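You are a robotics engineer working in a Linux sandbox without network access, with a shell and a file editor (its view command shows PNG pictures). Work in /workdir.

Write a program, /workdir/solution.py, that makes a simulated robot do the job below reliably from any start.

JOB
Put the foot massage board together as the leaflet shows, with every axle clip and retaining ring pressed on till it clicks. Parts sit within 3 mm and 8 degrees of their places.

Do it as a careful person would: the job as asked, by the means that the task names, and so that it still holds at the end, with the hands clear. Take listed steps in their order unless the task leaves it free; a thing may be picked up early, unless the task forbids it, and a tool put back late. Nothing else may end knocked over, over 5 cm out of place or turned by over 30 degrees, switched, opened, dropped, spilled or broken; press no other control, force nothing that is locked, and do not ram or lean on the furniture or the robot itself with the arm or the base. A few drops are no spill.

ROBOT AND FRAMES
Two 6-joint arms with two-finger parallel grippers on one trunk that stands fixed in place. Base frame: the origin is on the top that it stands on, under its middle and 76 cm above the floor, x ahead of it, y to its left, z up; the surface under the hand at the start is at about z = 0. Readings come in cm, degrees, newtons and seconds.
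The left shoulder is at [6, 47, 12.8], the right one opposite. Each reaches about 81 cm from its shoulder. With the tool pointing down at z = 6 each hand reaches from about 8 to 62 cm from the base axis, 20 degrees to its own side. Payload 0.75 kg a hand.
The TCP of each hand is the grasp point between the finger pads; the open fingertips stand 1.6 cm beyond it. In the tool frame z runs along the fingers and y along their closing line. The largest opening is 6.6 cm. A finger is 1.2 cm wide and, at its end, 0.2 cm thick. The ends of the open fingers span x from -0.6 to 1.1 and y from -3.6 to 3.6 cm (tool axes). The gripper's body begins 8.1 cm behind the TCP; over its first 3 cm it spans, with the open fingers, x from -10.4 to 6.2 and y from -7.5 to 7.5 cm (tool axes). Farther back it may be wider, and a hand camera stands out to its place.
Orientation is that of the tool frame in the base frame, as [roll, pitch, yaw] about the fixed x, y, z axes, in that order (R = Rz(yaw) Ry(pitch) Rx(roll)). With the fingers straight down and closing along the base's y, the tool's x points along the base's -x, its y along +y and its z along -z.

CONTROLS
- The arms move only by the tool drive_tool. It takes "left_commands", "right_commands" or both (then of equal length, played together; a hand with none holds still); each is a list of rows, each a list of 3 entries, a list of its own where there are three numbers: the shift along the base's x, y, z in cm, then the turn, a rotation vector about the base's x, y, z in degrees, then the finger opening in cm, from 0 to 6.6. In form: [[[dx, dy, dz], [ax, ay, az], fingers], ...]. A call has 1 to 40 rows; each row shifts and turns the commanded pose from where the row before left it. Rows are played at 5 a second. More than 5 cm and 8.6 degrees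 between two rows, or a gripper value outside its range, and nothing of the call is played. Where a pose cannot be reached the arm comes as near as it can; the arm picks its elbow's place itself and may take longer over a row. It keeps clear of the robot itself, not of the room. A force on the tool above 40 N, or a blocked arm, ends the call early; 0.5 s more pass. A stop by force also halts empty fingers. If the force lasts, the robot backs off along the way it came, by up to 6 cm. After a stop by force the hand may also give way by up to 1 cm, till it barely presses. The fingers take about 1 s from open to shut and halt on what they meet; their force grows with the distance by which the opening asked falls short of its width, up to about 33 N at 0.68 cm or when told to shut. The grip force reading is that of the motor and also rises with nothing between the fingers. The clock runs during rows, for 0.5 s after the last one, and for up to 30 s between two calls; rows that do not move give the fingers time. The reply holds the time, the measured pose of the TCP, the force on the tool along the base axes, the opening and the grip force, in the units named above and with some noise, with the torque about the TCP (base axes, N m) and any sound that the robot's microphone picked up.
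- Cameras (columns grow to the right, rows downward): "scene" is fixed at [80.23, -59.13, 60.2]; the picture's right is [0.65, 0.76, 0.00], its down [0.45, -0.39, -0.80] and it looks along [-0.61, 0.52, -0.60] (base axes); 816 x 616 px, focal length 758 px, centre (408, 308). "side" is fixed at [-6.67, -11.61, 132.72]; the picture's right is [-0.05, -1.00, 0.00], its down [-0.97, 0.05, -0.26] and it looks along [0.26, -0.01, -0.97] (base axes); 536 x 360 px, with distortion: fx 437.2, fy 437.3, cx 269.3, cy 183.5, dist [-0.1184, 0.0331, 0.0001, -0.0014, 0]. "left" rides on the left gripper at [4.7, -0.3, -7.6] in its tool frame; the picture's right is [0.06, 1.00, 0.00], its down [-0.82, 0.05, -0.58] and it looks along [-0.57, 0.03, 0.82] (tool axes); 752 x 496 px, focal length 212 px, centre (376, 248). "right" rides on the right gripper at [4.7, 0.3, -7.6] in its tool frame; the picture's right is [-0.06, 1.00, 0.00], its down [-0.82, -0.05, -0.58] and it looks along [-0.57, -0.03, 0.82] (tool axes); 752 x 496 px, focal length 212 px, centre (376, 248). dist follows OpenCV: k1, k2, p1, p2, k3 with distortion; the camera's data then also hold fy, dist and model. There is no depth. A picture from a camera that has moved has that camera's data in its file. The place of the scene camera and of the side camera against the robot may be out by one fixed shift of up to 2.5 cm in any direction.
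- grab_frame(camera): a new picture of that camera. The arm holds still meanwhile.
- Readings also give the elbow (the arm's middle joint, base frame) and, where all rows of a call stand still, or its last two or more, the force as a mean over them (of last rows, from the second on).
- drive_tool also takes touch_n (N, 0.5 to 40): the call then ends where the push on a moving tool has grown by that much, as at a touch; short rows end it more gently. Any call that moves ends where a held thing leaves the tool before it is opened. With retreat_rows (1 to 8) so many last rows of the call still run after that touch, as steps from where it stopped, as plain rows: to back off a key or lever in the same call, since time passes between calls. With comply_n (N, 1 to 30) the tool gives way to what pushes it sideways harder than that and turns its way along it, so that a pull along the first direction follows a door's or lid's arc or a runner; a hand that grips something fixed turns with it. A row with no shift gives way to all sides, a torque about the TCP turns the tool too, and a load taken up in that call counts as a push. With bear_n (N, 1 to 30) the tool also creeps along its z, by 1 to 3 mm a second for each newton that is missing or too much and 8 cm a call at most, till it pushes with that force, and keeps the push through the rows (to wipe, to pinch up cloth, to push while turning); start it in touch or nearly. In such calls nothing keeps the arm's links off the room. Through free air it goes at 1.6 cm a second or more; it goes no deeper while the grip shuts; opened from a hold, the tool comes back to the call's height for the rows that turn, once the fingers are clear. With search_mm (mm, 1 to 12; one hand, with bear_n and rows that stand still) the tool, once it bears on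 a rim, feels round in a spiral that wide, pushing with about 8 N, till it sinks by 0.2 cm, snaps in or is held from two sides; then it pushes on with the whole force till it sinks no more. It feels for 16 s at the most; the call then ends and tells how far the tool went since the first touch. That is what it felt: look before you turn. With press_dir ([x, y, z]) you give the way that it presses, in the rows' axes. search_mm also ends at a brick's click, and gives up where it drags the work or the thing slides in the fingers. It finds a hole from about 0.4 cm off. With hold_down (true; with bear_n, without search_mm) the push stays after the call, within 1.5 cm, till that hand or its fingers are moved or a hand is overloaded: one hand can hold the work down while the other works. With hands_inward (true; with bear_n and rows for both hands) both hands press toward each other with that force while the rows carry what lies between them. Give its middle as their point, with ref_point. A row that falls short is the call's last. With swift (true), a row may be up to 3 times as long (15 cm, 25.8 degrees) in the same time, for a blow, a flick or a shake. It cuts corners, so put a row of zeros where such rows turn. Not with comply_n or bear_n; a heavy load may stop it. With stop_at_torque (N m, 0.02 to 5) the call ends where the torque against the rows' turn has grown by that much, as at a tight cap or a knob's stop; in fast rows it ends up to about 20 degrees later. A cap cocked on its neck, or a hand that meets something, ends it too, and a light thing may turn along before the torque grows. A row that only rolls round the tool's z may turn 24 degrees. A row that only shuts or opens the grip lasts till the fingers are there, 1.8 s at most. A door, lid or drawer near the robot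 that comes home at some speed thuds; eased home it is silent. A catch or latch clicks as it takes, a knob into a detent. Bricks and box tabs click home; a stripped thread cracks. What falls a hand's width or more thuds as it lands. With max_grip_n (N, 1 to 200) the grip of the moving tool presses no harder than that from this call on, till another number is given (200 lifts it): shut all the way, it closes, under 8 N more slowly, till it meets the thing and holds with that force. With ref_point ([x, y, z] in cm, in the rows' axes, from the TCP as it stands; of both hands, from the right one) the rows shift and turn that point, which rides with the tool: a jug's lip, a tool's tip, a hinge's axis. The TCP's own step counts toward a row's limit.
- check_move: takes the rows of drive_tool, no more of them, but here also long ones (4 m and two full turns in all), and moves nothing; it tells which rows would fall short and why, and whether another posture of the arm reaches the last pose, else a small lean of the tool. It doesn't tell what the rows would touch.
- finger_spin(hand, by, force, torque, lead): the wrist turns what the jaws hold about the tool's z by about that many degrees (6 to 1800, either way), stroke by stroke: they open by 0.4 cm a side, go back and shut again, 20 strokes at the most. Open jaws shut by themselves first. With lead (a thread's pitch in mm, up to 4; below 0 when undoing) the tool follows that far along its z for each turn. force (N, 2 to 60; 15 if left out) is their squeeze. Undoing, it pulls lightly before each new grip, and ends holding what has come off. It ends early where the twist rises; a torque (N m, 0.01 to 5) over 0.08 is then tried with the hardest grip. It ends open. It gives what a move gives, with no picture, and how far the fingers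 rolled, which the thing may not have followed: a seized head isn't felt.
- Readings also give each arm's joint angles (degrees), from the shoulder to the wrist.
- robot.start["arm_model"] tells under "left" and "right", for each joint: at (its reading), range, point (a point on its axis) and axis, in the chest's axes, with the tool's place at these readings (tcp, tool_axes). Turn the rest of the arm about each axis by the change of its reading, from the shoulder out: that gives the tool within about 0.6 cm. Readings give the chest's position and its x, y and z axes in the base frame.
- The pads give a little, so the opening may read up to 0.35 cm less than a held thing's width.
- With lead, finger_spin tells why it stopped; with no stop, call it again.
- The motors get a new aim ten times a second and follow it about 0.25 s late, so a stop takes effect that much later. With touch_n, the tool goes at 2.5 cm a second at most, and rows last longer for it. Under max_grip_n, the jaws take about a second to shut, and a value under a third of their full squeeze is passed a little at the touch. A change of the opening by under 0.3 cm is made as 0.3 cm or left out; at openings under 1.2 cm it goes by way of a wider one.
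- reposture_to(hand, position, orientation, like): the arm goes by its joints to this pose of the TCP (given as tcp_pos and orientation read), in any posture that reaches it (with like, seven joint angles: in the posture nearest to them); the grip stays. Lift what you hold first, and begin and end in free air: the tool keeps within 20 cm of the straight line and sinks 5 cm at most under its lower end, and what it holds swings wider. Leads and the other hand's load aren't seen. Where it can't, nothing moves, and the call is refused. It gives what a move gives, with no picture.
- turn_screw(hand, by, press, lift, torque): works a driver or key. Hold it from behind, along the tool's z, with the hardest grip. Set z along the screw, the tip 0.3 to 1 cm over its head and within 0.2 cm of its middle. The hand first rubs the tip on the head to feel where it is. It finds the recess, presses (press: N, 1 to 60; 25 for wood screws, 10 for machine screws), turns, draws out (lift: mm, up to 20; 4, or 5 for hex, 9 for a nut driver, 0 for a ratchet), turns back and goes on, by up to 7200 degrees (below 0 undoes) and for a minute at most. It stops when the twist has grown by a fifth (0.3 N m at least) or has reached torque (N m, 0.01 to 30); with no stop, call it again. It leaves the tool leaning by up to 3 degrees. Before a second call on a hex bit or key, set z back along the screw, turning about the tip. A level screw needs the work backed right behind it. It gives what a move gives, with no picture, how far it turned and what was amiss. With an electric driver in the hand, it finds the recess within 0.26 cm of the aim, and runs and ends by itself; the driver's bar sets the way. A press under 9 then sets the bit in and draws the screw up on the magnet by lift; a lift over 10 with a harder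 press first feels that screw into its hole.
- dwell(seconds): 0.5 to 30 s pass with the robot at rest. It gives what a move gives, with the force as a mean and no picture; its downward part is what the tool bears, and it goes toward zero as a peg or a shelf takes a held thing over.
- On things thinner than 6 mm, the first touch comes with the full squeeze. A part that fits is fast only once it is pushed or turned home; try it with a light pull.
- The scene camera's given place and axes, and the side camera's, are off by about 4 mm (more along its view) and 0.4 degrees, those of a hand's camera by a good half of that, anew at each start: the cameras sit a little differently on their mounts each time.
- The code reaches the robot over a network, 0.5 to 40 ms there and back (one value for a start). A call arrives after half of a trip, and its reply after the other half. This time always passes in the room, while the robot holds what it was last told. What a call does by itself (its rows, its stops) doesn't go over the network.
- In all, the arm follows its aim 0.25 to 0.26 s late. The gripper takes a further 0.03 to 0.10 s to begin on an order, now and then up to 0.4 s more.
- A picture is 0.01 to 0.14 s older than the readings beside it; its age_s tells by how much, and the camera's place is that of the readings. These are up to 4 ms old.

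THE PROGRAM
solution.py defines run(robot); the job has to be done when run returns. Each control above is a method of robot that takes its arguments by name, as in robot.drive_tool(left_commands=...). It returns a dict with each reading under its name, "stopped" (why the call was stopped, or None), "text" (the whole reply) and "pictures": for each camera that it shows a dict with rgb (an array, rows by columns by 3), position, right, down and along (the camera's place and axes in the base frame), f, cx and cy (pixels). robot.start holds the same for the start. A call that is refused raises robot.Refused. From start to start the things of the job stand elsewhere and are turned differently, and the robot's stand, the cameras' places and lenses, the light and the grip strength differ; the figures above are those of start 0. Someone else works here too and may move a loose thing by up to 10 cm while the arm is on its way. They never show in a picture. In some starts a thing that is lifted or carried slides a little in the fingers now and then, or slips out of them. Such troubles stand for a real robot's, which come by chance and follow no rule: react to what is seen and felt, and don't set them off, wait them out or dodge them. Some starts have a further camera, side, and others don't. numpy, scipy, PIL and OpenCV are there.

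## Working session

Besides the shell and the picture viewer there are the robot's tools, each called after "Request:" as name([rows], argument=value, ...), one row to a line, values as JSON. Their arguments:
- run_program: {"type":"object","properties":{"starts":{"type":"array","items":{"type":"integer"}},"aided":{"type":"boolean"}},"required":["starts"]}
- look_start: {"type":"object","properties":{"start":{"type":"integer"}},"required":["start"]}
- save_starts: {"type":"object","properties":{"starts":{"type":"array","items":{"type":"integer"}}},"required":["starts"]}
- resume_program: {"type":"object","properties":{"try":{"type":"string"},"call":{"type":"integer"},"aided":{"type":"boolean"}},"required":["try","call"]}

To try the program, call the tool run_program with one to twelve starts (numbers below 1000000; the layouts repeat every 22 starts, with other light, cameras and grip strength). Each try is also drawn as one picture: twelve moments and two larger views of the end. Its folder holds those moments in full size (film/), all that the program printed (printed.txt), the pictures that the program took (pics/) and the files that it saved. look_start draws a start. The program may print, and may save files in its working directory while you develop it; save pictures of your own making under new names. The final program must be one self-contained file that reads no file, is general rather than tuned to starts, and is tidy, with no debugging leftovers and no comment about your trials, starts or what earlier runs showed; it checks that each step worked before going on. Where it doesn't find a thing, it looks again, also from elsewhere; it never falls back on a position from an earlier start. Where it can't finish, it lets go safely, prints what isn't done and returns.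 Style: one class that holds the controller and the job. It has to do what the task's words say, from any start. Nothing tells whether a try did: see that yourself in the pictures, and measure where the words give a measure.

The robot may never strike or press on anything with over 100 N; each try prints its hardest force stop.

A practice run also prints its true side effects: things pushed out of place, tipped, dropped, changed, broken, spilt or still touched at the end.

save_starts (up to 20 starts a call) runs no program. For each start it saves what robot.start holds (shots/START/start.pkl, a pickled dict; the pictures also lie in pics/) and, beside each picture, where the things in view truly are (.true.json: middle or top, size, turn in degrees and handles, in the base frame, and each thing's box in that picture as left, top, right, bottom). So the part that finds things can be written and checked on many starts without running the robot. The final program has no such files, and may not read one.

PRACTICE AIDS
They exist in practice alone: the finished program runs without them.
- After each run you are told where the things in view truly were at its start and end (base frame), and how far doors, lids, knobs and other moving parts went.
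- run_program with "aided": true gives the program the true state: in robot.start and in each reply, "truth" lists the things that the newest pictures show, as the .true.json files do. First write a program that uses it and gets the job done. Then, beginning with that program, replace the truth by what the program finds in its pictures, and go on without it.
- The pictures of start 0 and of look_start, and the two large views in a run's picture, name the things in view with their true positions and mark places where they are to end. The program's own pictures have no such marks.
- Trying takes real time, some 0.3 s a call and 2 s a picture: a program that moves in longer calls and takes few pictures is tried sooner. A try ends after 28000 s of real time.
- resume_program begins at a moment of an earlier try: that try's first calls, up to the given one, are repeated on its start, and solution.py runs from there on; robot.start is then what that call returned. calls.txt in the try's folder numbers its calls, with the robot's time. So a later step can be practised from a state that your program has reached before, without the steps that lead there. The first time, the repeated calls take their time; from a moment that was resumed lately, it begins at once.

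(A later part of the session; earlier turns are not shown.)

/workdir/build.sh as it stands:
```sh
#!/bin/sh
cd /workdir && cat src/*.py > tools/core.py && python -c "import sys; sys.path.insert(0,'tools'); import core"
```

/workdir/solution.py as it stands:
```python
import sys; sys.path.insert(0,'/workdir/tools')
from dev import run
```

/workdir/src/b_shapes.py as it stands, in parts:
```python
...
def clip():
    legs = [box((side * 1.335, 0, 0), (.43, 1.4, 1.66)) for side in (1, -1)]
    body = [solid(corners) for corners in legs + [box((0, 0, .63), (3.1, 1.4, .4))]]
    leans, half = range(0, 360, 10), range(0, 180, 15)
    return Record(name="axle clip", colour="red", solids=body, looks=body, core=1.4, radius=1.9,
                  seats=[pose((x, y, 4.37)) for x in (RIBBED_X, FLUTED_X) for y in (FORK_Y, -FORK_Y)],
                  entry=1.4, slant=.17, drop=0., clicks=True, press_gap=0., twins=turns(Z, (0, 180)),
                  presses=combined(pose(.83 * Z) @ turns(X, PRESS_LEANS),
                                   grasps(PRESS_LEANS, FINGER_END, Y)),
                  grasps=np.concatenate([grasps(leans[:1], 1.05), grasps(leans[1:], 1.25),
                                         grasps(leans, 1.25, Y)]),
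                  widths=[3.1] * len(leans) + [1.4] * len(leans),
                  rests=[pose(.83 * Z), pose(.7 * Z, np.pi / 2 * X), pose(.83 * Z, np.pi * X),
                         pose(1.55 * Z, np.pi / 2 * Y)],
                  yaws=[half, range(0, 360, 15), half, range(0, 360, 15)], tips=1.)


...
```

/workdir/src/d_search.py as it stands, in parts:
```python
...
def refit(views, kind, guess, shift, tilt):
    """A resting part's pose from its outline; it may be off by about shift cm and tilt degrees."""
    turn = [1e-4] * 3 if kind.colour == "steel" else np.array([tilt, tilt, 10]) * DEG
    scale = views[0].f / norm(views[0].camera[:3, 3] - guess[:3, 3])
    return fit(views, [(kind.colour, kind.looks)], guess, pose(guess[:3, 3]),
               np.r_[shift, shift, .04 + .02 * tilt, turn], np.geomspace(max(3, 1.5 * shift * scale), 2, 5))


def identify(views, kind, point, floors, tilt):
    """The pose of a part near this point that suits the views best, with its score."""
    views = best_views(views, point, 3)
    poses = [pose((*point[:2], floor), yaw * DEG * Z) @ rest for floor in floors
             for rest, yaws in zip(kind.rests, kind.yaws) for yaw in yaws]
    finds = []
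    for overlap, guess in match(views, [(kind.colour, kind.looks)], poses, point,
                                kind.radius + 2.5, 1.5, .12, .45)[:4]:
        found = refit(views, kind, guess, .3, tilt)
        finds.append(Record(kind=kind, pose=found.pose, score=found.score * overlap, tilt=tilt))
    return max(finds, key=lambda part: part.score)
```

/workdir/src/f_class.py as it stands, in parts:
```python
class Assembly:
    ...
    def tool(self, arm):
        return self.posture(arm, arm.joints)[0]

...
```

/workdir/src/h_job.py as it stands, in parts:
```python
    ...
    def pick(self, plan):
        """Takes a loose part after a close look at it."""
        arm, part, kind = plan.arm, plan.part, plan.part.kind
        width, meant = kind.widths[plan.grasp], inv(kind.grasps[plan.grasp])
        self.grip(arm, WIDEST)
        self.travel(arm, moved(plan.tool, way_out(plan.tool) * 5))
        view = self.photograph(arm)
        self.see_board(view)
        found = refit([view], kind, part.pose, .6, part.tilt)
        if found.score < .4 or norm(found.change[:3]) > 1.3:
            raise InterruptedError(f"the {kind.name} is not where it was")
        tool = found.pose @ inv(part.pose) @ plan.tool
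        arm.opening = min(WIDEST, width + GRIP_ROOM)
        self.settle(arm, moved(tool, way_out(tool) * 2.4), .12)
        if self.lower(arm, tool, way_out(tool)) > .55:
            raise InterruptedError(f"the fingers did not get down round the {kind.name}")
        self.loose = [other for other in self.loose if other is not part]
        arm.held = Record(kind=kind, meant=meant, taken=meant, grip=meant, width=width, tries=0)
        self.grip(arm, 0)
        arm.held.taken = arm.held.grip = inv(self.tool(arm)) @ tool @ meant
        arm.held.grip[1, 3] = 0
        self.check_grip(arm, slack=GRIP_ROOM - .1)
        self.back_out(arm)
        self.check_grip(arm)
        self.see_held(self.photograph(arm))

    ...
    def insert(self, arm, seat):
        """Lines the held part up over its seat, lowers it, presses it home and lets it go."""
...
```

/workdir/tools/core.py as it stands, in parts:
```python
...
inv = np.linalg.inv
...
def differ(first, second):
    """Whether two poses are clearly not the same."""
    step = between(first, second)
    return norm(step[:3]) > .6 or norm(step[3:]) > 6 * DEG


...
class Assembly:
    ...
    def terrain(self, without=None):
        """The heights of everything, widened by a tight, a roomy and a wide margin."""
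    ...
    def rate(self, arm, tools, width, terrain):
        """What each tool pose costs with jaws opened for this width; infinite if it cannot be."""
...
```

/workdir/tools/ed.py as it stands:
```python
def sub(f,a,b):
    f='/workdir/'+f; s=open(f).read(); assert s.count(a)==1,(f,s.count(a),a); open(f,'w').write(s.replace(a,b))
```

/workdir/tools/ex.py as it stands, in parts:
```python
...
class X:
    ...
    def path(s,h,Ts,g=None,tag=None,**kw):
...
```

```bash
cd /workdir && grep -v "^    0\.\|^   ck" runs/026_start227/log.txt | cut -c1-200 | grep -B7 -A10 "SETBACK"; grep "retaining\|^stock" runs/026_start227/log.txt | head -20;  grep -B8 -A8 "v60 held" runs/026_start228/log.txt | cut -c1-230; for r in 221 231; do grep -B2 -A12 SETBACK runs/026_start$r/log.txt | grep "pick\|SETB\|clip" | cut -c1-120; done
```

```text
 insert right lean 0 call 446
  v88 held 0.92 n252 [ 0.09 -0.   -0.17] [0.13 0.17 0.25] far 0.93 gap 4.99 TRUE [0.07 0.03 3.63] yaw -65 tilt 1 ERR orange [-0.04  0.01 -0.02]
  v89 held 0.89 n234 [ 0.1  -0.   -0.17] [ 0.16 -0.18  0.15] far 0.88 gap 4.99 TRUE [-0.03  0.03  1.53] yaw -66 tilt 1 ERR orange [-0.01  0.05  0.02]
  lower left 0.17 side [0.5 0.4 0.4] push [ 5  9 17]
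   [call 456] heard: snap
  press [15 21  3] moved [-0.03 -0.02 -0.09] F [ 2.   4.2 20.7]
## large retaining ring 1 t=666
 !! SETBACK no large retaining ring is in sight and in reach call 460
stock 3 missing 0 call 500 sightings 74 epochs 1
 pick right [ 28.71 -33.34   1.79] cost 0.37 lean 0 w5.1 call 500
  lower left 0.07 side [1.1 0.4 0.9 0.4 0.7 0.4] push [7 4 6 6 6 6]
  v109 held 0.84 n255 [ 0.09 -0.01 -0.22] [-0.    0.38 -0.02] far 0.85 gap 4.97 
 insert right lean 1 call 513
  v110 held 0.93 n254 [ 0.12 -0.01 -0.24] [ 0.24  0.43 -0.01] far 0.94 gap 4.97 TRUE [-0.07  0.15  3.53] yaw -73 tilt 1 ERR orange [-0.01  0.08  0.01]
  v111 held 0.92 n237 [ 0.13  0.   -0.24] [0.38 0.12 0.02] far 0.92 gap 4.97 TRUE [ 0.04 -0.05  1.43] yaw -73 tilt 1 ERR orange [ 0.03 -0.01 -0.04]
  lower left 0.12 side [0.6 0.4 0.7 0.8 0.7] push [ 6  5  9 13 17]
   [call 524] heard: snap
  press [19  9] moved [-0.03 -0.06 -0.08] F [ 5.9  4.6 19.2]
--
  lower left -0.00 side [0.3 0.2 0.5 0.4 0.8 0.7] push [5 6 5 6 5 5]
  v113 held 0.92 n229 [ 0.05 -0.01 -0.19] [-0.49 -0.11 -0.07] far 0.94 gap 4.14 
 insert right lean 1 call 541
  v114 held 0.74 n142 [ 0.06 -0.   -0.21] [-0.65  0.07 -0.12] far 0.73 gap 4.14 TRUE [0.03 0.12 3.83] yaw -37 tilt 1 ERR green [ 0.01 -0.08 -0.01]
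  v115 board True 0.72 n265  epochs 2 dmisfit 17.4 [ 22.09 -17.42  -1.83]
  v115 held 0.66 n141 [ 0.08  0.01 -0.23] [-0.38 -0.05 -0.1 ] far 0.73 gap 4.14 TRUE [ 0.03 -0.08  1.43] yaw -37 tilt 1 ERR green [-0.08 -0.06  0.08]
  lower left 0.67 side [0.9] push [14]
 !! SETBACK the small retaining ring did not go down into its seat call 548
 insert right lean 1 call 551
  v116 held 0.73 n141 [ 0.07 -0.01 -0.23] [-0.5   0.11 -0.03] far 0.73 gap 4.14 TRUE [0.12 0.23 3.73] yaw 7 tilt 1 ERR green [ 0.07  0.08 -0.05]
  v117 held 0.66 n142 [ 0.08 -0.01 -0.24] [ 0.05  0.02 -0.1 ] far 0.69 gap 4.14 TRUE [-0.07 -0.08  1.53] yaw 8 tilt 1 ERR green [ 0.03  0.04 -0.03]
   [call 560] heard: snap
  lower left -0.01 side [0.1 0.5 0.8 0.3] push [ 5  8 14 14]
  press [-1] moved [-0.01  0.   -0.  ] F [ 0.2 -0.4 -0.6]
## small retaining ring 1 t=809
 pick right [ 28.   -44.97   1.78] cost 0.38 lean 10 w4.3 call 564
  lower left -0.01 side [1.2 0.3 0.6 0.7 0.2 0. ] push [5 6 6 6 6 7]
  v119 held 0.92 n237 [ 0.06 -0.01 -0.16] [0.09 0.28 0.04] far 0.93 gap 4.16 
stock 14 missing 0 call 64 sightings 29 epochs 1
    0.76 large retaining ring [ 39.07 -45.28   1.82] up [ 0.   -0.02  1.  ]
    0.74 small retaining ring [ 28.03 -44.9    1.76] up [0.01 0.   1.  ]
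    0.69 small retaining ring [ 36.23 -34.84   1.65] up [-0.01  0.06  1.  ]
    0.65 large retaining ring [ 28.72 -33.21   1.51] up [-0.06 -0.1  -0.99]
## large retaining ring 0 t=632
## large retaining ring 1 t=666
 !! SETBACK no large retaining ring is in sight and in reach call 460
stock 3 missing 0 call 500 sightings 74 epochs 1
    0.73 small retaining ring [ 28.   -44.97   1.78] up [ 0.01 -0.01  1.  ]
    0.71 small retaining ring [ 36.18 -34.93   1.77] up [-0.02 -0.    1.  ]
    0.68 large retaining ring [ 28.71 -33.34   1.79] up [0.01 0.   1.  ]
## small retaining ring 0 t=766
 !! SETBACK the small retaining ring did not go down into its seat call 548
## small retaining ring 1 t=809
  v56 held 0.92 n132 [-0.03 -0.    0.03] [ 0.04 -0.76  0.25] far 0.85 gap 2.99 
 lay [13.   9.   0.7] up [0. 1. 0.] call 247
  v57 held 0.94 n135 [-0.03  0.    0.04] [ 0.03 -0.76  0.26] far 0.88 gap 2.99 
  lower left 0.16 side [0.4 0.7 0.3 0.4] push [ 5  5  5 14]
 pick left [13.04  8.99  0.7 ] cost 8.60 lean 40 w3.1 call 258
  lower left -0.05 side [0.6 0.9 0.2 0.  0.4 0.5] push [5 5 5 4 5 4]
  v59 held 0.71 n110 [-0.03 -0.01  0.05] [-0.67  0.6   0.42] far 0.78 gap 2.99 
 insert left lean 51 call 271
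  v60 held 0.63 n99 [0.09 0.   0.  ] [-0.09  1.78 -0.08] far 0.82 SLID 0.82 n124 [ 0.09  0.01 -0.04] [-0.12  5.04 -0.75] gap 2.96 TRUE [ 0.01 -0.73  3.73] yaw 0 tilt 1 ERR red [-0.17  0.04 -0.  ]
  v61 held 0.69 n107 [0.08 0.   0.02] [-0.03  1.93 -0.09] far 0.86 SLID 0.86 n131 [ 0.01 -0.01 -0.  ] [ 0.23 -0.16  0.17] gap 2.96 TRUE [-0.01 -0.23  2.43] yaw -1 tilt 4 ERR red [-0.2   0.   -0.01]
  lower left 0.06 side [0.6 0.1 0.5 0.6] push [3 3 3 4]
  bottom TRUE [-0.02  0.07  0.23] yaw 0 tilt 4  ERR red [-0.21  0.06 -0.01]
   [call 286] heard: snap
  press [ 8  9 13 17  1] moved [-0.03  0.02 -0.19] F [ -3.8 -10.4  17.4]
## large steel ball 0 t=439
   ck 3_0 call 290
 pick right [ 21.12 -32.84   2.74] cost 0.03 lean 0 w3.6 call 290
 pick left [19.09 19.28  1.66] cost 5.65 lean 0 w3.1 call 274
 !! SETBACK the axle clip is not where it was call 278
    0.73 axle clip [22.57 13.57  1.74] up [0.   0.01 1.  ]
 pick right [22.57 13.57  1.74] cost 3.84 lean 20 w3.1 call 317
 pick left [20.8  19.02  1.73] cost 1.82 lean 0 w3.1 call 169
 !! SETBACK the axle clip is not where it was call 173
    0.72 axle clip [20.92 14.6   1.75] up [-0.   -0.01  1.  ]
    0.68 axle clip [23.18 17.15  1.73] up [-0.  0.  1.]
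    0.54 axle clip [18.63 10.64  1.56] up [-0.    1.   -0.01]
```

```bash
cd /workdir && python - <<'E'
import sys; sys.path.insert(0,'tools')
from ed import sub
sub('src/d_search.py','''    """The pose of a part near this point that suits the views best, with its score."""''','''    """The pose of a part near this point that suits the views best, with its score.

    Upside down, a part has nearly the same outline as upright, so that has to win clearly.
    """''')
sub('src/d_search.py','''        found = refit(views, kind, guess, .3, tilt)
        finds.append(Record(kind=kind, pose=found.pose, score=found.score * overlap, tilt=tilt))
''','''        found, odds = refit(views, kind, guess, .3, tilt), .78 if guess[2, 2] < -.5 else 1
        finds.append(Record(kind=kind, pose=found.pose, score=found.score * overlap * odds, tilt=tilt))
''')
sub('src/h_job.py','''        tool = found.pose @ inv(part.pose) @ plan.tool
''','''        tool = found.pose @ inv(part.pose) @ plan.tool
        if differ(tool, plan.tool) and np.isinf(self.rate(arm, tool[None], width, self.terrain(part))[0]):
            raise InterruptedError(f"the {kind.name} lies otherwise than it seemed")
''')
sub('src/b_shapes.py','slant=.17','slant=.24')
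E
./build.sh; cat /tmp/st.py
```

```text
import sys,time; sys.path.insert(0,'/workdir/tools')
from ovl import *
import dev; dev.log=print
run,ck,a,b=sys.argv[1],sys.argv[2],int(sys.argv[3]),int(sys.argv[4])
D=load(run); s=Dev.resume(None,f'/workdir/runs/{run}/ck_{ck}.pkl')
V=[view_of(D,k,False) for k in range(a,b)]
for v in V: v.gap=v.arm.gap
s.boards=[D['boards'][min(2,len(D['boards'])-1)]]
_id=core.identify
def spy(views,kind,point,floors,tilt):
    r=_id(views,kind,point,floors,tilt)
    if len(floors)>2: print('  onboard',kind.name,point,'%.2f'%r.score,(inv(s.board)@r.pose)[:3,3],r.pose[2,:3])
    return r
core.identify=spy
t=time.process_time(); s.take_stock(V); print(time.process_time()-t)
```

```bash
cd /workdir && cp tools/core.py versions/v6.py && cp tools/core.py solution.py && grep -n "open(\|import \|truth\|print(" solution.py; wc -l solution.py
cat > tools/judge.py <<'E'
"""judge end positions pasted from the run's own files"""
import sys,glob,os
for d in sorted(glob.glob('/workdir/runs/'+sys.argv[1]+'*'))[:1]: print(d,os.listdir(d))
E
python tools/judge.py 026_start241; head -5 runs/026_start241/calls.txt
```

```text
7:import re
8:from contextlib import suppress
9:from types import SimpleNamespace as Record
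11:import cv2
12:import numpy as np
13:from scipy.spatial import ConvexHull
14:from scipy.spatial.transform import Rotation
1452:            print(f"Not done ({reason}):", ", ".join(kind.name for kind, _ in steps[len(self.mounted):]))
1456 solution.py
/workdir/runs/026_start241 ['ck_4_1.pkl', 'ck_2_2.pkl', 'dev.pkl', 'log.txt', 'film', 'calls.txt', 'ck_2_0.pkl', 'solution.py', 'ck_2_1.pkl', 'ck_1_0.pkl', 'ck_5_0.pkl', 'ck_6_1.pkl', 'trace.txt', 'ck_4_0.pkl', 'ck_6_0.pkl', 'ck_3_1.pkl', 'ck_0_0.pkl', 'printed.txt', 'ck_2_3.pkl', 'ck_3_0.pkl', 'pics', 'ck_5_1.pkl', 'film.png']
1 3.0 s drive_tool
2 7.9 s drive_tool
3 7.9 s grab_frame
4 10.1 s drive_tool
5 10.1 s grab_frame
```

Request:
run_program(starts=[1000,1001,1002,1003,1004,1005,1006,1007,1008,1009,1010,1011])

```text
start 1000: the program ran to its end; ended at 1019 s after 715 calls; force stops 0; side effects: none; picture: runs/027_start1000/film.png
truly, at the start (base frame, cm): massage board middle [30.0, -3.2, 2.4], turned 95.0 degrees; ribbed roller middle [37.7, 19.4, 2.8], turned -90.0 degrees; fluted roller middle [37.8, 27.4, 2.8], turned -90.0 degrees; large steel ball middle [29.5, -32.2, 2.7], turned 154.0 degrees; large steel ball middle [26.0, -35.2, 2.7], turned -90.0 degrees; small steel ball middle [26.0, -29.0, 2.3], turned -90.0 degrees; small steel ball middle [33.5, -29.0, 2.3], turned -89.0 degrees; axle clip middle [27.3, 29.9, 1.8], turned 0.0 degrees; axle clip middle [27.3, 25.5, 1.8], turned 0.0 degrees; axle clip middle [27.3, 21.1, 1.8], turned 0.0 degrees; axle clip middle [24.2, 17.5, 1.6], turned 85.0 degrees; large retaining ring middle [33.5, -23.4, 1.8], turned -90.0 degrees; large retaining ring middle [43.4, -33.3, 1.8], turned 135.0 degrees; small retaining ring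 middle [42.8, -22.6, 1.7], turned 142.0 degrees; small retaining ring middle [32.7, -35.0, 1.7], turned -90.0 degrees; table box left latch middle [34.7, -42.4, 11.9], turned to 148.0 degrees (shut 0.0, open 150.0)
truly, at the end (base frame, cm): massage board middle [29.9, -3.2, 2.4], turned 94.0 degrees; ribbed roller middle [30.8, -13.2, 4.2], turned -86.0 degrees; fluted roller middle [30.2, -6.6, 4.1], turned -86.0 degrees; large steel ball middle [25.9, 0.1, 3.8], turned -126.0 degrees; large steel ball middle [32.8, 7.2, 3.8], turned -55.0 degrees; small steel ball middle [33.3, 0.7, 3.4], turned -41.0 degrees; small steel ball middle [25.5, 6.7, 3.4], turned -25.0 degrees; axle clip middle [25.3, -13.6, 4.4], turned -86.0 degrees; axle clip middle [24.8, -7.1, 4.4], turned 95.0 degrees; axle clip middle [36.1, -12.7, 4.4], turned 94.0 degrees; axle clip middle [35.6, -6.3, 4.4], turned -85.0 degrees; large retaining ring middle [26.0, 0.1, 3.9], turned -39.0 degrees; large retaining ring middle [32.9, 7.3, 3.9], turned -68.0 degrees; small retaining ring middle [33.4, 0.7, 3.5], turned -173.0 degrees; small retaining ring middle [25.5, 6.7, 3.5], turned 18.0 degrees; table box left latch middle [34.7, -42.4, 11.9], turned to 148.0 degrees (shut 0.0, open 150.0)
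truly, parts that move: table box left latch turns from 0 (shut) to 150 (open) degrees: 148 at the start, 148 to 148 on the way, 148 at the end

start 1001: the program ran to its end; ended at 575 s after 325 calls; force stops 0; side effects: none; picture: runs/027_start1001/film.png
truly, at the start (base frame, cm): massage board middle [30.7, -13.8, 2.4], turned -89.0 degrees; ribbed roller middle [31.8, 9.2, 2.8], turned -88.0 degrees; fluted roller middle [31.5, 17.2, 2.8], turned -88.0 degrees; large steel ball middle [21.0, -32.8, 2.7], turned -90.0 degrees; large steel ball middle [21.0, -45.2, 2.7], turned -90.0 degrees; small steel ball middle [21.0, -39.0, 2.3], turned -90.0 degrees; small steel ball middle [28.5, -39.0, 2.3], turned -90.0 degrees; axle clip middle [20.9, 19.3, 1.8], turned 2.0 degrees; axle clip middle [21.1, 14.9, 1.8], turned 2.0 degrees; axle clip middle [18.8, 10.9, 1.6], turned -93.0 degrees; axle clip middle [21.4, 6.1, 1.8], turned 2.0 degrees; large retaining ring middle [28.5, -33.4, 1.8], turned -90.0 degrees; large retaining ring middle [37.6, -45.5, 1.8], turned -24.0 degrees; small retaining ring middle [38.9, -38.1, 1.7], turned 175.0 degrees; small retaining ring middle [27.7, -45.0, 1.7], turned -90.0 degrees; table box left latch middle [28.7, -52.7, 11.9], turned to 148.0 degrees (shut 0.0, open 150.0)
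truly, at the end (base frame, cm): massage board middle [21.4, -14.8, 2.4], turned -93.0 degrees; ribbed roller middle [22.0, -4.9, 4.1], turned -93.0 degrees; fluted roller middle [21.6, -11.4, 4.1], turned -93.0 degrees; large steel ball middle [21.0, -32.8, 2.7], turned -90.0 degrees; large steel ball middle [21.0, -45.2, 2.7], turned -90.0 degrees; small steel ball middle [21.0, -39.0, 2.3], turned -90.0 degrees; small steel ball middle [28.5, -39.0, 2.3], turned -90.0 degrees; axle clip middle [16.5, -4.6, 4.4], turned 86.0 degrees; axle clip middle [27.0, -11.6, 4.4], turned 87.0 degrees; axle clip middle [18.9, 29.2, 0.7], turned 30.0 degrees; axle clip middle [27.3, -5.2, 4.4], turned -94.0 degrees; large retaining ring middle [28.5, -33.4, 1.8], turned -90.0 degrees; large retaining ring middle [37.6, -45.5, 1.8], turned -24.0 degrees; small retaining ring middle [38.9, -38.1, 1.7], turned 175.0 degrees; small retaining ring middle [27.7, -45.0, 1.7], turned -90.0 degrees; table box left latch middle [28.7, -52.7, 11.9], turned to 148.0 degrees (shut 0.0, open 150.0)
truly, parts that move: table box left latch turns from 0 (shut) to 150 (open) degrees: 148 at the start, 148 to 148 on the way, 148 at the end
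Not done (the axle clip has slid in the fingers): axle clip, large steel ball, large steel ball, small steel ball, small steel ball, large retaining ring, large retaining ring, small retaining ring, small retaining ring

start 1002: the program ran to its end; ended at 757 s after 523 calls; force stops 0; side effects: none; picture: runs/027_start1002/film.png
truly, at the start (base frame, cm): massage board middle [27.5, -13.0, 2.4], turned -90.0 degrees; ribbed roller middle [31.2, 9.2, 2.8], turned -87.0 degrees; fluted roller middle [30.7, 17.2, 2.8], turned -87.0 degrees; large steel ball middle [21.0, -32.8, 2.7], turned -90.0 degrees; large steel ball middle [21.0, -45.2, 2.7], turned -90.0 degrees; small steel ball middle [21.0, -39.0, 2.3], turned -90.0 degrees; small steel ball middle [28.5, -39.0, 2.3], turned -90.0 degrees; axle clip middle [20.0, 19.1, 1.8], turned 3.0 degrees; axle clip middle [20.1, 15.6, 1.6], turned -84.0 degrees; axle clip middle [20.6, 10.3, 1.8], turned 3.0 degrees; axle clip middle [22.2, 6.9, 1.6], turned -90.0 degrees; large retaining ring middle [28.4, -32.3, 1.8], turned -163.0 degrees; large retaining ring middle [39.8, -47.8, 1.4], turned 173.0 degrees; small retaining ring middle [38.2, -37.2, 1.7], turned -14.0 degrees; small retaining ring middle [27.7, -45.0, 1.7], turned -90.0 degrees; table box left latch middle [28.7, -52.7, 11.9], turned to 148.0 degrees (shut 0.0, open 150.0)
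truly, at the end (base frame, cm): massage board middle [27.5, -13.0, 2.4], turned -90.0 degrees; ribbed roller middle [27.5, -3.0, 4.1], turned -90.0 degrees; fluted roller middle [27.5, -9.4, 4.1], turned -90.0 degrees; large steel ball middle [31.3, -16.6, 3.8], turned -91.0 degrees; large steel ball middle [23.8, -23.2, 3.8], turned -87.0 degrees; small steel ball middle [23.9, -16.6, 3.4], turned -90.0 degrees; small steel ball middle [31.2, -23.1, 3.4], turned -61.0 degrees; axle clip middle [22.2, -3.0, 4.4], turned 90.0 degrees; axle clip middle [32.9, -9.5, 4.4], turned -90.0 degrees; axle clip middle [33.0, -3.0, 4.4], turned 91.0 degrees; axle clip middle [22.1, -9.5, 4.4], turned 90.0 degrees; large retaining ring middle [31.2, -16.6, 3.9], turned -134.0 degrees; large retaining ring middle [23.8, -23.2, 3.9], turned 52.0 degrees; small retaining ring middle [23.8, -16.6, 3.5], turned 79.0 degrees; small retaining ring middle [31.2, -23.2, 3.5], turned -93.0 degrees; table box left latch middle [28.7, -52.7, 11.9], turned to 148.0 degrees (shut 0.0, open 150.0)
truly, parts that move: table box left latch turns from 0 (shut) to 150 (open) degrees: 148 at the start, 148 to 148 on the way, 148 at the end

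start 1003: the program ran to its end; ended at 798 s after 572 calls; force stops 0; side effects: none; picture: runs/027_start1003/film.png
truly, at the start (base frame, cm): massage board middle [27.5, -11.8, 2.4], turned 16.0 degrees; ribbed roller middle [37.1, 14.2, 2.8], turned -83.0 degrees; fluted roller middle [36.1, 22.1, 2.8], turned -83.0 degrees; large steel ball middle [26.0, -27.7, 2.7], turned -90.0 degrees; large steel ball middle [26.0, -40.2, 2.7], turned -90.0 degrees; small steel ball middle [27.6, -31.5, 2.3], turned 139.0 degrees; small steel ball middle [33.5, -34.0, 2.3], turned -90.0 degrees; axle clip middle [25.4, 23.2, 1.8], turned 7.0 degrees; axle clip middle [25.9, 18.8, 1.8], turned 7.0 degrees; axle clip middle [28.1, 14.5, 1.6], turned 40.0 degrees; axle clip middle [27.1, 10.1, 1.8], turned 7.0 degrees; large retaining ring middle [33.5, -28.4, 1.8], turned -90.0 degrees; large retaining ring middle [39.8, -36.2, 1.8], turned -3.0 degrees; small retaining ring middle [40.9, -30.0, 1.7], turned -90.0 degrees; small retaining ring middle [32.7, -40.0, 1.7], turned -90.0 degrees; table box left latch middle [33.7, -47.7, 11.9], turned to 148.0 degrees (shut 0.0, open 150.0)
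truly, at the end (base frame, cm): massage board middle [27.4, -11.7, 2.4], turned 16.0 degrees; ribbed roller middle [17.9, -14.4, 4.1], turned -164.0 degrees; fluted roller middle [24.1, -12.5, 4.1], turned -164.0 degrees; large steel ball middle [29.9, -7.1, 3.8], turned -105.0 degrees; large steel ball middle [38.2, -12.4, 3.8], turned -120.0 degrees; small steel ball middle [31.8, -14.3, 3.4], turned 153.0 degrees; small steel ball middle [36.3, -5.3, 3.4], turned -75.0 degrees; axle clip middle [16.3, -9.1, 4.4], turned 16.0 degrees; axle clip middle [22.6, -7.4, 4.4], turned 16.0 degrees; axle clip middle [25.5, -17.8, 4.4], turned -165.0 degrees; axle clip middle [19.2, -19.5, 4.4], turned 16.0 degrees; large retaining ring middle [38.2, -12.5, 3.9], turned -40.0 degrees; large retaining ring middle [29.9, -7.1, 3.9], turned 98.0 degrees; small retaining ring middle [31.9, -14.3, 3.5], turned -58.0 degrees; small retaining ring middle [36.2, -5.4, 3.5], turned -144.0 degrees; table box left latch middle [33.7, -47.7, 11.9], turned to 148.0 degrees (shut 0.0, open 150.0)
truly, parts that move: table box left latch turns from 0 (shut) to 150 (open) degrees: 148 at the start, 148 to 148 on the way, 148 at the end

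start 1004: the program ran to its end; ended at 910 s after 641 calls; force stops 0; side effects: none; picture: runs/027_start1004/film.png
truly, at the start (base frame, cm): massage board middle [30.3, -9.8, 2.4], turned 179.0 degrees; ribbed roller middle [37.1, 14.4, 2.8], turned -88.0 degrees; fluted roller middle [36.8, 22.4, 2.8], turned -88.0 degrees; large steel ball middle [26.0, -27.8, 2.7], turned -90.0 degrees; large steel ball middle [26.0, -40.2, 2.7], turned -90.0 degrees; small steel ball middle [26.0, -34.0, 2.3], turned -90.0 degrees; small steel ball middle [33.5, -34.0, 2.3], turned -90.0 degrees; axle clip middle [26.2, 24.5, 1.8], turned 2.0 degrees; axle clip middle [26.4, 20.1, 1.8], turned 2.0 degrees; axle clip middle [26.6, 15.7, 1.8], turned 2.0 degrees; axle clip middle [26.7, 11.3, 1.8], turned 2.0 degrees; large retaining ring middle [33.5, -28.4, 1.8], turned -90.0 degrees; large retaining ring middle [44.4, -41.4, 1.5], turned 38.0 degrees; small retaining ring middle [42.5, -27.6, 1.7], turned -125.0 degrees; small retaining ring middle [32.7, -40.0, 1.7], turned -90.0 degrees; table box left latch middle [34.2, -47.6, 11.9], turned to 148.0 degrees (shut 0.0, open 150.0)
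truly, at the end (base frame, cm): massage board middle [30.4, -9.7, 2.4], turned 180.0 degrees; ribbed roller middle [40.4, -9.7, 4.1], turned 180.0 degrees; fluted roller middle [33.8, -9.8, 4.1], turned -180.0 degrees; large steel ball middle [26.8, -13.4, 3.8], turned -75.0 degrees; large steel ball middle [20.2, -6.0, 3.8], turned -91.0 degrees; small steel ball middle [26.7, -6.0, 3.4], turned -61.0 degrees; small steel ball middle [20.1, -13.4, 3.4], turned -46.0 degrees; axle clip middle [33.8, -15.1, 4.4], turned -1.0 degrees; axle clip middle [33.9, -4.3, 4.4], turned -1.0 degrees; axle clip middle [40.4, -4.3, 4.4], turned 0.0 degrees; axle clip middle [40.3, -15.1, 4.4], turned 1.0 degrees; large retaining ring middle [26.8, -13.4, 3.9], turned -44.0 degrees; large retaining ring middle [20.2, -6.0, 3.9], turned -142.0 degrees; small retaining ring middle [26.8, -6.0, 3.5], turned -80.0 degrees; small retaining ring middle [20.1, -13.4, 3.5], turned -72.0 degrees; table box left latch middle [34.2, -47.6, 11.9], turned to 148.0 degrees (shut 0.0, open 150.0)
truly, parts that move: table box left latch turns from 0 (shut) to 150 (open) degrees: 148 at the start, 148 to 148 on the way, 148 at the end

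start 1005: the program ran to its end; ended at 739 s after 516 calls; force stops 0; side effects: none; picture: runs/027_start1005/film.png
truly, at the start (base frame, cm): massage board middle [31.6, -12.0, 2.4], turned -90.0 degrees; ribbed roller middle [37.0, 9.1, 2.8], turned -90.0 degrees; fluted roller middle [37.0, 17.1, 2.8], turned -90.0 degrees; large steel ball middle [25.2, -33.4, 2.7], turned -89.0 degrees; large steel ball middle [25.4, -45.8, 2.7], turned -89.0 degrees; small steel ball middle [25.3, -39.6, 2.3], turned -89.0 degrees; small steel ball middle [32.8, -39.5, 2.3], turned -89.0 degrees; axle clip middle [24.1, 19.4, 1.6], turned 80.0 degrees; axle clip middle [26.5, 15.2, 1.8], turned 0.0 degrees; axle clip middle [26.5, 10.8, 1.8], turned 0.0 degrees; axle clip middle [26.5, 6.4, 1.8], turned 0.0 degrees; large retaining ring middle [32.7, -33.9, 1.8], turned -89.0 degrees; large retaining ring middle [39.9, -45.0, 1.8], turned -89.0 degrees; small retaining ring middle [40.1, -31.9, 1.7], turned 179.0 degrees; small retaining ring middle [32.1, -45.5, 1.7], turned -89.0 degrees; table box left latch middle [33.7, -52.7, 11.9], turned to 148.0 degrees (shut 0.0, open 150.0)
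truly, at the end (base frame, cm): massage board middle [31.5, -11.9, 2.4], turned -90.0 degrees; ribbed roller middle [31.5, -1.9, 4.1], turned -90.0 degrees; fluted roller middle [31.4, -8.3, 4.1], turned -90.0 degrees; large steel ball middle [35.2, -15.4, 3.8], turned -76.0 degrees; large steel ball middle [27.9, -22.0, 3.8], turned -45.0 degrees; small steel ball middle [27.8, -15.5, 3.4], turned -58.0 degrees; small steel ball middle [35.3, -22.0, 3.4], turned -73.0 degrees; axle clip middle [26.1, -8.4, 4.4], turned 90.0 degrees; axle clip middle [36.9, -8.3, 4.4], turned 91.0 degrees; axle clip middle [26.0, -1.9, 4.4], turned 90.0 degrees; axle clip middle [36.8, -1.8, 4.4], turned 91.0 degrees; large retaining ring middle [35.2, -15.4, 3.9], turned -52.0 degrees; large retaining ring middle [27.9, -22.1, 3.9], turned -104.0 degrees; small retaining ring middle [27.8, -15.5, 3.5], turned -121.0 degrees; small retaining ring middle [35.3, -22.0, 3.5], turned -62.0 degrees; table box left latch middle [33.7, -52.7, 11.9], turned to 148.0 degrees (shut 0.0, open 150.0)
truly, parts that move: table box left latch turns from 0 (shut) to 150 (open) degrees: 148 at the start, 148 to 148 on the way, 148 at the end

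start 1006: the program ran to its end; ended at 806 s after 584 calls; force stops 1, the hardest at 40 N; side effects: none; picture: runs/027_start1006/film.png
truly, at the start (base frame, cm): massage board middle [29.9, -5.7, 2.4], turned -4.0 degrees; ribbed roller middle [36.7, 20.2, 2.8], turned -80.0 degrees; fluted roller middle [35.3, 28.1, 2.8], turned -80.0 degrees; large steel ball middle [25.5, -22.8, 2.7], turned -90.0 degrees; large steel ball middle [25.6, -35.2, 2.7], turned -90.0 degrees; small steel ball middle [25.5, -29.0, 2.3], turned -90.0 degrees; small steel ball middle [33.0, -29.0, 2.3], turned -90.0 degrees; axle clip middle [24.5, 28.7, 1.8], turned 10.0 degrees; axle clip middle [24.5, 25.0, 1.6], turned -85.0 degrees; axle clip middle [26.1, 20.0, 1.8], turned 10.0 degrees; axle clip middle [26.9, 15.7, 1.8], turned 10.0 degrees; large retaining ring middle [33.0, -23.4, 1.8], turned -90.0 degrees; large retaining ring middle [40.1, -34.5, 1.8], turned -90.0 degrees; small retaining ring middle [42.5, -26.8, 1.7], turned -148.0 degrees; small retaining ring middle [32.3, -35.0, 1.7], turned -90.0 degrees; table box left latch middle [33.7, -42.7, 11.9], turned to 148.0 degrees (shut 0.0, open 150.0)
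truly, at the end (base frame, cm): massage board middle [29.8, -5.3, 2.4], turned -5.0 degrees; ribbed roller middle [19.8, -4.3, 4.1], turned 175.0 degrees; fluted roller middle [26.4, -5.1, 4.1], turned 175.0 degrees; large steel ball middle [33.7, -1.9, 3.8], turned -95.0 degrees; large steel ball middle [39.6, -9.9, 3.8], turned -125.0 degrees; small steel ball middle [33.0, -9.3, 3.4], turned -84.0 degrees; small steel ball middle [40.3, -2.6, 3.4], turned -35.0 degrees; axle clip middle [20.3, 0.9, 4.4], turned -4.0 degrees; axle clip middle [25.8, -10.4, 4.4], turned -5.0 degrees; axle clip middle [19.4, -9.8, 4.4], turned 174.0 degrees; axle clip middle [26.8, 0.4, 4.4], turned -5.0 degrees; large retaining ring middle [33.7, -2.0, 3.9], turned -64.0 degrees; large retaining ring middle [39.6, -9.9, 3.9], turned -66.0 degrees; small retaining ring middle [33.1, -9.4, 3.5], turned -91.0 degrees; small retaining ring middle [40.3, -2.6, 3.5], turned 11.0 degrees; table box left latch middle [33.7, -42.7, 11.9], turned to 148.0 degrees (shut 0.0, open 150.0)
truly, parts that move: table box left latch turns from 0 (shut) to 150 (open) degrees: 148 at the start, 148 to 148 on the way, 148 at the end

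start 1007: the program ran to its end; ended at 810 s after 560 calls; force stops 0; side effects: none; picture: runs/027_start1007/film.png
truly, at the start (base frame, cm): massage board middle [27.5, -9.0, 2.4], turned 159.0 degrees; ribbed roller middle [35.9, 12.6, 2.8], turned -91.0 degrees; fluted roller middle [36.0, 20.6, 2.8], turned -91.0 degrees; large steel ball middle [26.0, -27.8, 2.7], turned -90.0 degrees; large steel ball middle [26.0, -40.2, 2.7], turned -90.0 degrees; small steel ball middle [26.0, -34.0, 2.3], turned -90.0 degrees; small steel ball middle [33.5, -34.0, 2.3], turned -90.0 degrees; axle clip middle [25.5, 23.2, 1.8], turned -1.0 degrees; axle clip middle [26.0, 18.0, 1.6], turned 115.0 degrees; axle clip middle [25.4, 14.4, 1.8], turned -1.0 degrees; axle clip middle [25.3, 10.0, 1.8], turned -1.0 degrees; large retaining ring middle [33.5, -28.4, 1.8], turned -90.0 degrees; large retaining ring middle [40.5, -39.6, 1.8], turned -90.0 degrees; small retaining ring middle [41.5, -31.5, 1.7], turned 51.0 degrees; small retaining ring middle [32.7, -40.0, 1.7], turned -90.0 degrees; tee shirt middle [53.6, 41.0, 2.2], its own corners (two of the hem, then the upper outer ends) [[79.1, 29.6, 0.3], [79.1, 45.8, 0.9], [44.6, 50.5, 3.5], [43.5, 30.3, 4.6]], the middle of its top edge [31.5, 41.4, 0.8], 34% lying open
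truly, at the end (base frame, cm): massage board middle [31.8, -10.1, 2.4], turned 159.0 degrees; ribbed roller middle [41.0, -13.8, 4.1], turned 159.0 degrees; fluted roller middle [35.1, -11.3, 4.1], turned 159.0 degrees; large steel ball middle [27.1, -12.2, 3.8], turned -78.0 degrees; large steel ball middle [23.6, -2.9, 3.8], turned -96.0 degrees; small steel ball middle [29.7, -5.3, 3.4], turned -67.0 degrees; small steel ball middle [21.0, -9.9, 3.4], turned -51.0 degrees; axle clip middle [33.1, -16.4, 4.4], turned -20.0 degrees; axle clip middle [37.0, -6.3, 4.4], turned -21.0 degrees; axle clip middle [43.1, -8.7, 4.4], turned -22.0 degrees; axle clip middle [39.1, -18.8, 4.4], turned -21.0 degrees; large retaining ring middle [23.6, -2.9, 3.9], turned -109.0 degrees; large retaining ring middle [27.1, -12.2, 3.9], turned -91.0 degrees; small retaining ring middle [29.8, -5.3, 3.5], turned 102.0 degrees; small retaining ring middle [21.0, -9.8, 3.6], turned -76.0 degrees; table box left latch middle [33.7, -47.7, 11.9], turned to 148.0 degrees (shut 0.0, open 150.0)
truly, parts that move: table box left latch turns from 0 (shut) to 150 (open) degrees: 148 at the start, 148 to 148 on the way, 148 at the end

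start 1008: the program ran to its end; ended at 799 s after 566 calls; force stops 0; side effects: none; picture: runs/027_start1008/film.png
truly, at the start (base frame, cm): massage board middle [22.2, -10.2, 2.4], turned -174.0 degrees; ribbed roller middle [31.3, 10.3, 2.8], turned -86.0 degrees; fluted roller middle [30.7, 18.3, 2.8], turned -86.0 degrees; large steel ball middle [21.0, -32.8, 2.7], turned -90.0 degrees; large steel ball middle [21.0, -45.2, 2.7], turned -90.0 degrees; small steel ball middle [21.0, -39.0, 2.3], turned -90.0 degrees; small steel ball middle [28.5, -39.0, 2.3], turned -90.0 degrees; axle clip middle [19.2, 19.1, 1.6], turned -33.0 degrees; axle clip middle [20.3, 15.6, 1.8], turned 4.0 degrees; axle clip middle [20.7, 11.2, 1.8], turned 4.0 degrees; axle clip middle [21.0, 6.8, 1.8], turned 4.0 degrees; large retaining ring middle [28.5, -33.4, 1.8], turned -90.0 degrees; large retaining ring middle [35.5, -44.6, 1.8], turned -90.0 degrees; small retaining ring middle [35.9, -35.0, 1.7], turned -90.0 degrees; small retaining ring middle [27.7, -45.0, 1.7], turned -90.0 degrees; table box left latch middle [28.7, -52.7, 11.9], turned to 148.0 degrees (shut 0.0, open 150.0)
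truly, at the end (base frame, cm): massage board middle [22.1, -10.0, 2.4], turned -173.0 degrees; ribbed roller middle [32.1, -8.9, 4.1], turned 7.0 degrees; fluted roller middle [25.6, -9.7, 4.1], turned -173.0 degrees; large steel ball middle [19.0, -14.2, 3.8], turned -68.0 degrees; large steel ball middle [11.5, -7.6, 3.8], turned -122.0 degrees; small steel ball middle [12.5, -15.0, 3.4], turned -8.0 degrees; small steel ball middle [18.1, -6.8, 3.4], turned -53.0 degrees; axle clip middle [24.9, -4.3, 4.4], turned 7.0 degrees; axle clip middle [26.3, -15.0, 4.4], turned 8.0 degrees; axle clip middle [31.4, -3.4, 4.4], turned 7.0 degrees; axle clip middle [32.7, -14.2, 4.4], turned 7.0 degrees; large retaining ring middle [19.0, -14.2, 3.9], turned -52.0 degrees; large retaining ring middle [11.5, -7.6, 3.9], turned 160.0 degrees; small retaining ring middle [18.1, -6.8, 3.5], turned 31.0 degrees; small retaining ring middle [12.4, -15.0, 3.5], turned -94.0 degrees; table box left latch middle [28.7, -52.7, 11.9], turned to 148.0 degrees (shut 0.0, open 150.0)
truly, parts that move: table box left latch turns from 0 (shut) to 150 (open) degrees: 148 at the start, 148 to 148 on the way, 148 at the end

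start 1009: the program ran to its end; ended at 861 s after 581 calls; force stops 0; side effects: none; picture: runs/027_start1009/film.png
truly, at the start (base frame, cm): massage board middle [27.1, -11.9, 2.4], turned -179.0 degrees; ribbed roller middle [37.0, 9.1, 2.8], turned -90.0 degrees; fluted roller middle [37.0, 17.1, 2.8], turned -90.0 degrees; large steel ball middle [26.0, -32.8, 2.7], turned -90.0 degrees; large steel ball middle [26.0, -45.2, 2.7], turned -90.0 degrees; small steel ball middle [26.0, -39.0, 2.3], turned -90.0 degrees; small steel ball middle [33.5, -39.0, 2.3], turned -90.0 degrees; axle clip middle [26.5, 19.6, 1.8], turned 0.0 degrees; axle clip middle [26.5, 15.2, 1.8], turned 0.0 degrees; axle clip middle [24.0, 9.2, 1.6], turned -99.0 degrees; axle clip middle [28.0, 5.5, 1.6], turned 125.0 degrees; large retaining ring middle [33.5, -33.4, 1.8], turned -90.0 degrees; large retaining ring middle [45.0, -42.2, 1.6], turned 31.0 degrees; small retaining ring middle [41.1, -29.5, 1.6], turned -53.0 degrees; small retaining ring middle [32.7, -45.0, 1.7], turned -90.0 degrees; table box left latch middle [33.7, -52.7, 11.9], turned to 148.0 degrees (shut 0.0, open 150.0)
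truly, at the end (base frame, cm): massage board middle [27.1, -11.9, 2.4], turned -179.0 degrees; ribbed roller middle [37.2, -11.7, 4.1], turned -179.0 degrees; fluted roller middle [30.7, -11.8, 4.1], turned -179.0 degrees; large steel ball middle [23.6, -15.6, 3.8], turned -60.0 degrees; large steel ball middle [16.9, -8.2, 3.8], turned -90.0 degrees; small steel ball middle [23.4, -8.2, 3.4], turned -45.0 degrees; small steel ball middle [16.9, -15.7, 3.4], turned -45.0 degrees; axle clip middle [37.1, -6.4, 4.4], turned 1.0 degrees; axle clip middle [37.2, -17.2, 4.4], turned 1.0 degrees; axle clip middle [30.7, -17.2, 4.4], turned -180.0 degrees; axle clip middle [30.6, -6.4, 4.4], turned 1.0 degrees; large retaining ring middle [23.6, -15.6, 3.9], turned -58.0 degrees; large retaining ring middle [16.9, -8.3, 3.9], turned 80.0 degrees; small retaining ring middle [17.0, -15.7, 3.5], turned 106.0 degrees; small retaining ring middle [23.5, -8.2, 3.5], turned -59.0 degrees; table box left latch middle [33.7, -52.7, 11.9], turned to 148.0 degrees (shut 0.0, open 150.0)
truly, parts that move: table box left latch turns from 0 (shut) to 150 (open) degrees: 148 at the start, 148 to 148 on the way, 148 at the end

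start 1010: the program ran to its end; ended at 683 s after 480 calls; force stops 0; side effects: none; picture: runs/027_start1010/film.png
truly, at the start (base frame, cm): massage board middle [21.5, -19.5, 2.4], turned 16.0 degrees; ribbed roller middle [32.9, 4.1, 2.8], turned -87.0 degrees; fluted roller middle [32.5, 12.1, 2.8], turned -87.0 degrees; large steel ball middle [21.0, -37.8, 2.7], turned -90.0 degrees; large steel ball middle [21.0, -50.2, 2.7], turned -90.0 degrees; small steel ball middle [21.0, -44.0, 2.3], turned -90.0 degrees; small steel ball middle [25.6, -44.0, 2.3], turned -180.0 degrees; axle clip middle [21.9, 14.1, 1.8], turned 3.0 degrees; axle clip middle [20.0, 8.3, 1.6], turned 4.0 degrees; axle clip middle [22.3, 5.3, 1.8], turned 3.0 degrees; axle clip middle [22.5, 0.9, 1.8], turned 3.0 degrees; large retaining ring middle [28.5, -38.4, 1.8], turned -90.0 degrees; large retaining ring middle [37.1, -50.2, 1.8], turned -176.0 degrees; small retaining ring middle [38.3, -41.1, 1.7], turned -163.0 degrees; small retaining ring middle [27.7, -50.0, 1.7], turned -90.0 degrees; shorts middle [48.9, 50.9, 1.0], its own corners (two of the hem, then the upper outer ends) [[22.7, 60.6, 0.2], [27.7, 37.5, 0.2], [74.2, 43.8, 1.4], [68.7, 63.6, 0.2]], the middle of its top edge [72.2, 51.9, 0.6], 49% lying open
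truly, at the end (base frame, cm): massage board middle [21.5, -19.4, 2.4], turned 16.0 degrees; ribbed roller middle [11.9, -22.2, 4.1], turned 16.0 degrees; fluted roller middle [18.2, -20.4, 4.1], turned -164.0 degrees; large steel ball middle [24.0, -14.8, 3.8], turned -90.0 degrees; large steel ball middle [32.4, -20.3, 3.8], turned -97.0 degrees; small steel ball middle [30.3, -13.1, 3.4], turned -31.0 degrees; small steel ball middle [26.0, -22.0, 3.4], turned -135.0 degrees; axle clip middle [16.7, -15.2, 4.4], turned 16.0 degrees; axle clip middle [19.6, -25.6, 4.4], turned -165.0 degrees; axle clip middle [13.4, -27.3, 4.4], turned 15.0 degrees; axle clip middle [10.4, -16.9, 4.4], turned 16.0 degrees; large retaining ring middle [24.0, -14.9, 3.9], turned -45.0 degrees; large retaining ring middle [32.3, -20.2, 3.9], turned -174.0 degrees; small retaining ring middle [26.0, -22.0, 3.5], turned -72.0 degrees; small retaining ring middle [30.3, -13.1, 3.5], turned -30.0 degrees; table box left latch middle [28.7, -57.7, 11.9], turned to 148.0 degrees (shut 0.0, open 150.0)
truly, parts that move: table box left latch turns from 0 (shut) to 150 (open) degrees: 148 at the start, 148 to 148 on the way, 148 at the end

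start 1011: the program ran to its end; ended at 800 s after 549 calls; force stops 0; side effects: none; picture: runs/027_start1011/film.png
truly, at the start (base frame, cm): massage board middle [24.2, -10.9, 2.4], turned 165.0 degrees; ribbed roller middle [32.0, 9.1, 2.8], turned -90.0 degrees; fluted roller middle [32.0, 17.1, 2.8], turned -90.0 degrees; large steel ball middle [21.0, -32.8, 2.7], turned -90.0 degrees; large steel ball middle [21.0, -45.2, 2.7], turned -90.0 degrees; small steel ball middle [23.7, -39.2, 2.3], turned 174.0 degrees; small steel ball middle [28.5, -39.0, 2.3], turned -90.0 degrees; axle clip middle [21.5, 19.6, 1.8], turned 0.0 degrees; axle clip middle [21.5, 15.2, 1.8], turned 0.0 degrees; axle clip middle [21.5, 10.8, 1.8], turned 0.0 degrees; axle clip middle [21.5, 6.4, 1.8], turned 0.0 degrees; large retaining ring middle [28.5, -33.4, 1.8], turned -90.0 degrees; large retaining ring middle [37.9, -47.7, 1.6], turned 173.0 degrees; small retaining ring middle [37.2, -37.2, 1.7], turned 119.0 degrees; small retaining ring middle [27.7, -45.0, 1.7], turned -90.0 degrees; roller board middle [28.5, 13.0, 0.7], turned -90.0 degrees
truly, at the end (base frame, cm): massage board middle [24.3, -10.9, 2.4], turned 165.0 degrees; ribbed roller middle [33.9, -13.3, 4.1], turned -15.0 degrees; fluted roller middle [27.6, -11.9, 4.1], turned 165.0 degrees; large steel ball middle [19.9, -13.6, 3.8], turned -60.0 degrees; large steel ball middle [15.3, -4.8, 3.8], turned -56.0 degrees; small steel ball middle [21.7, -6.5, 3.4], turned -142.0 degrees; small steel ball middle [13.5, -11.9, 3.4], turned -45.0 degrees; axle clip middle [29.0, -6.6, 4.4], turned -15.0 degrees; axle clip middle [26.3, -17.0, 4.4], turned -14.0 degrees; axle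 clip middle [35.3, -8.2, 4.4], turned 166.0 degrees; axle clip middle [32.6, -18.7, 4.4], turned -14.0 degrees; large retaining ring middle [19.8, -13.6, 3.9], turned -46.0 degrees; large retaining ring middle [15.3, -4.8, 3.9], turned 123.0 degrees; small retaining ring middle [21.7, -6.4, 3.5], turned 137.0 degrees; small retaining ring middle [13.5, -11.9, 3.5], turned -39.0 degrees; table box left latch middle [28.7, -52.7, 11.9], turned to 148.0 degrees (shut 0.0, open 150.0)
truly, parts that move: table box left latch turns from 0 (shut) to 150 (open) degrees: 148 at the start, 148 to 148 on the way, 148 at the end
```

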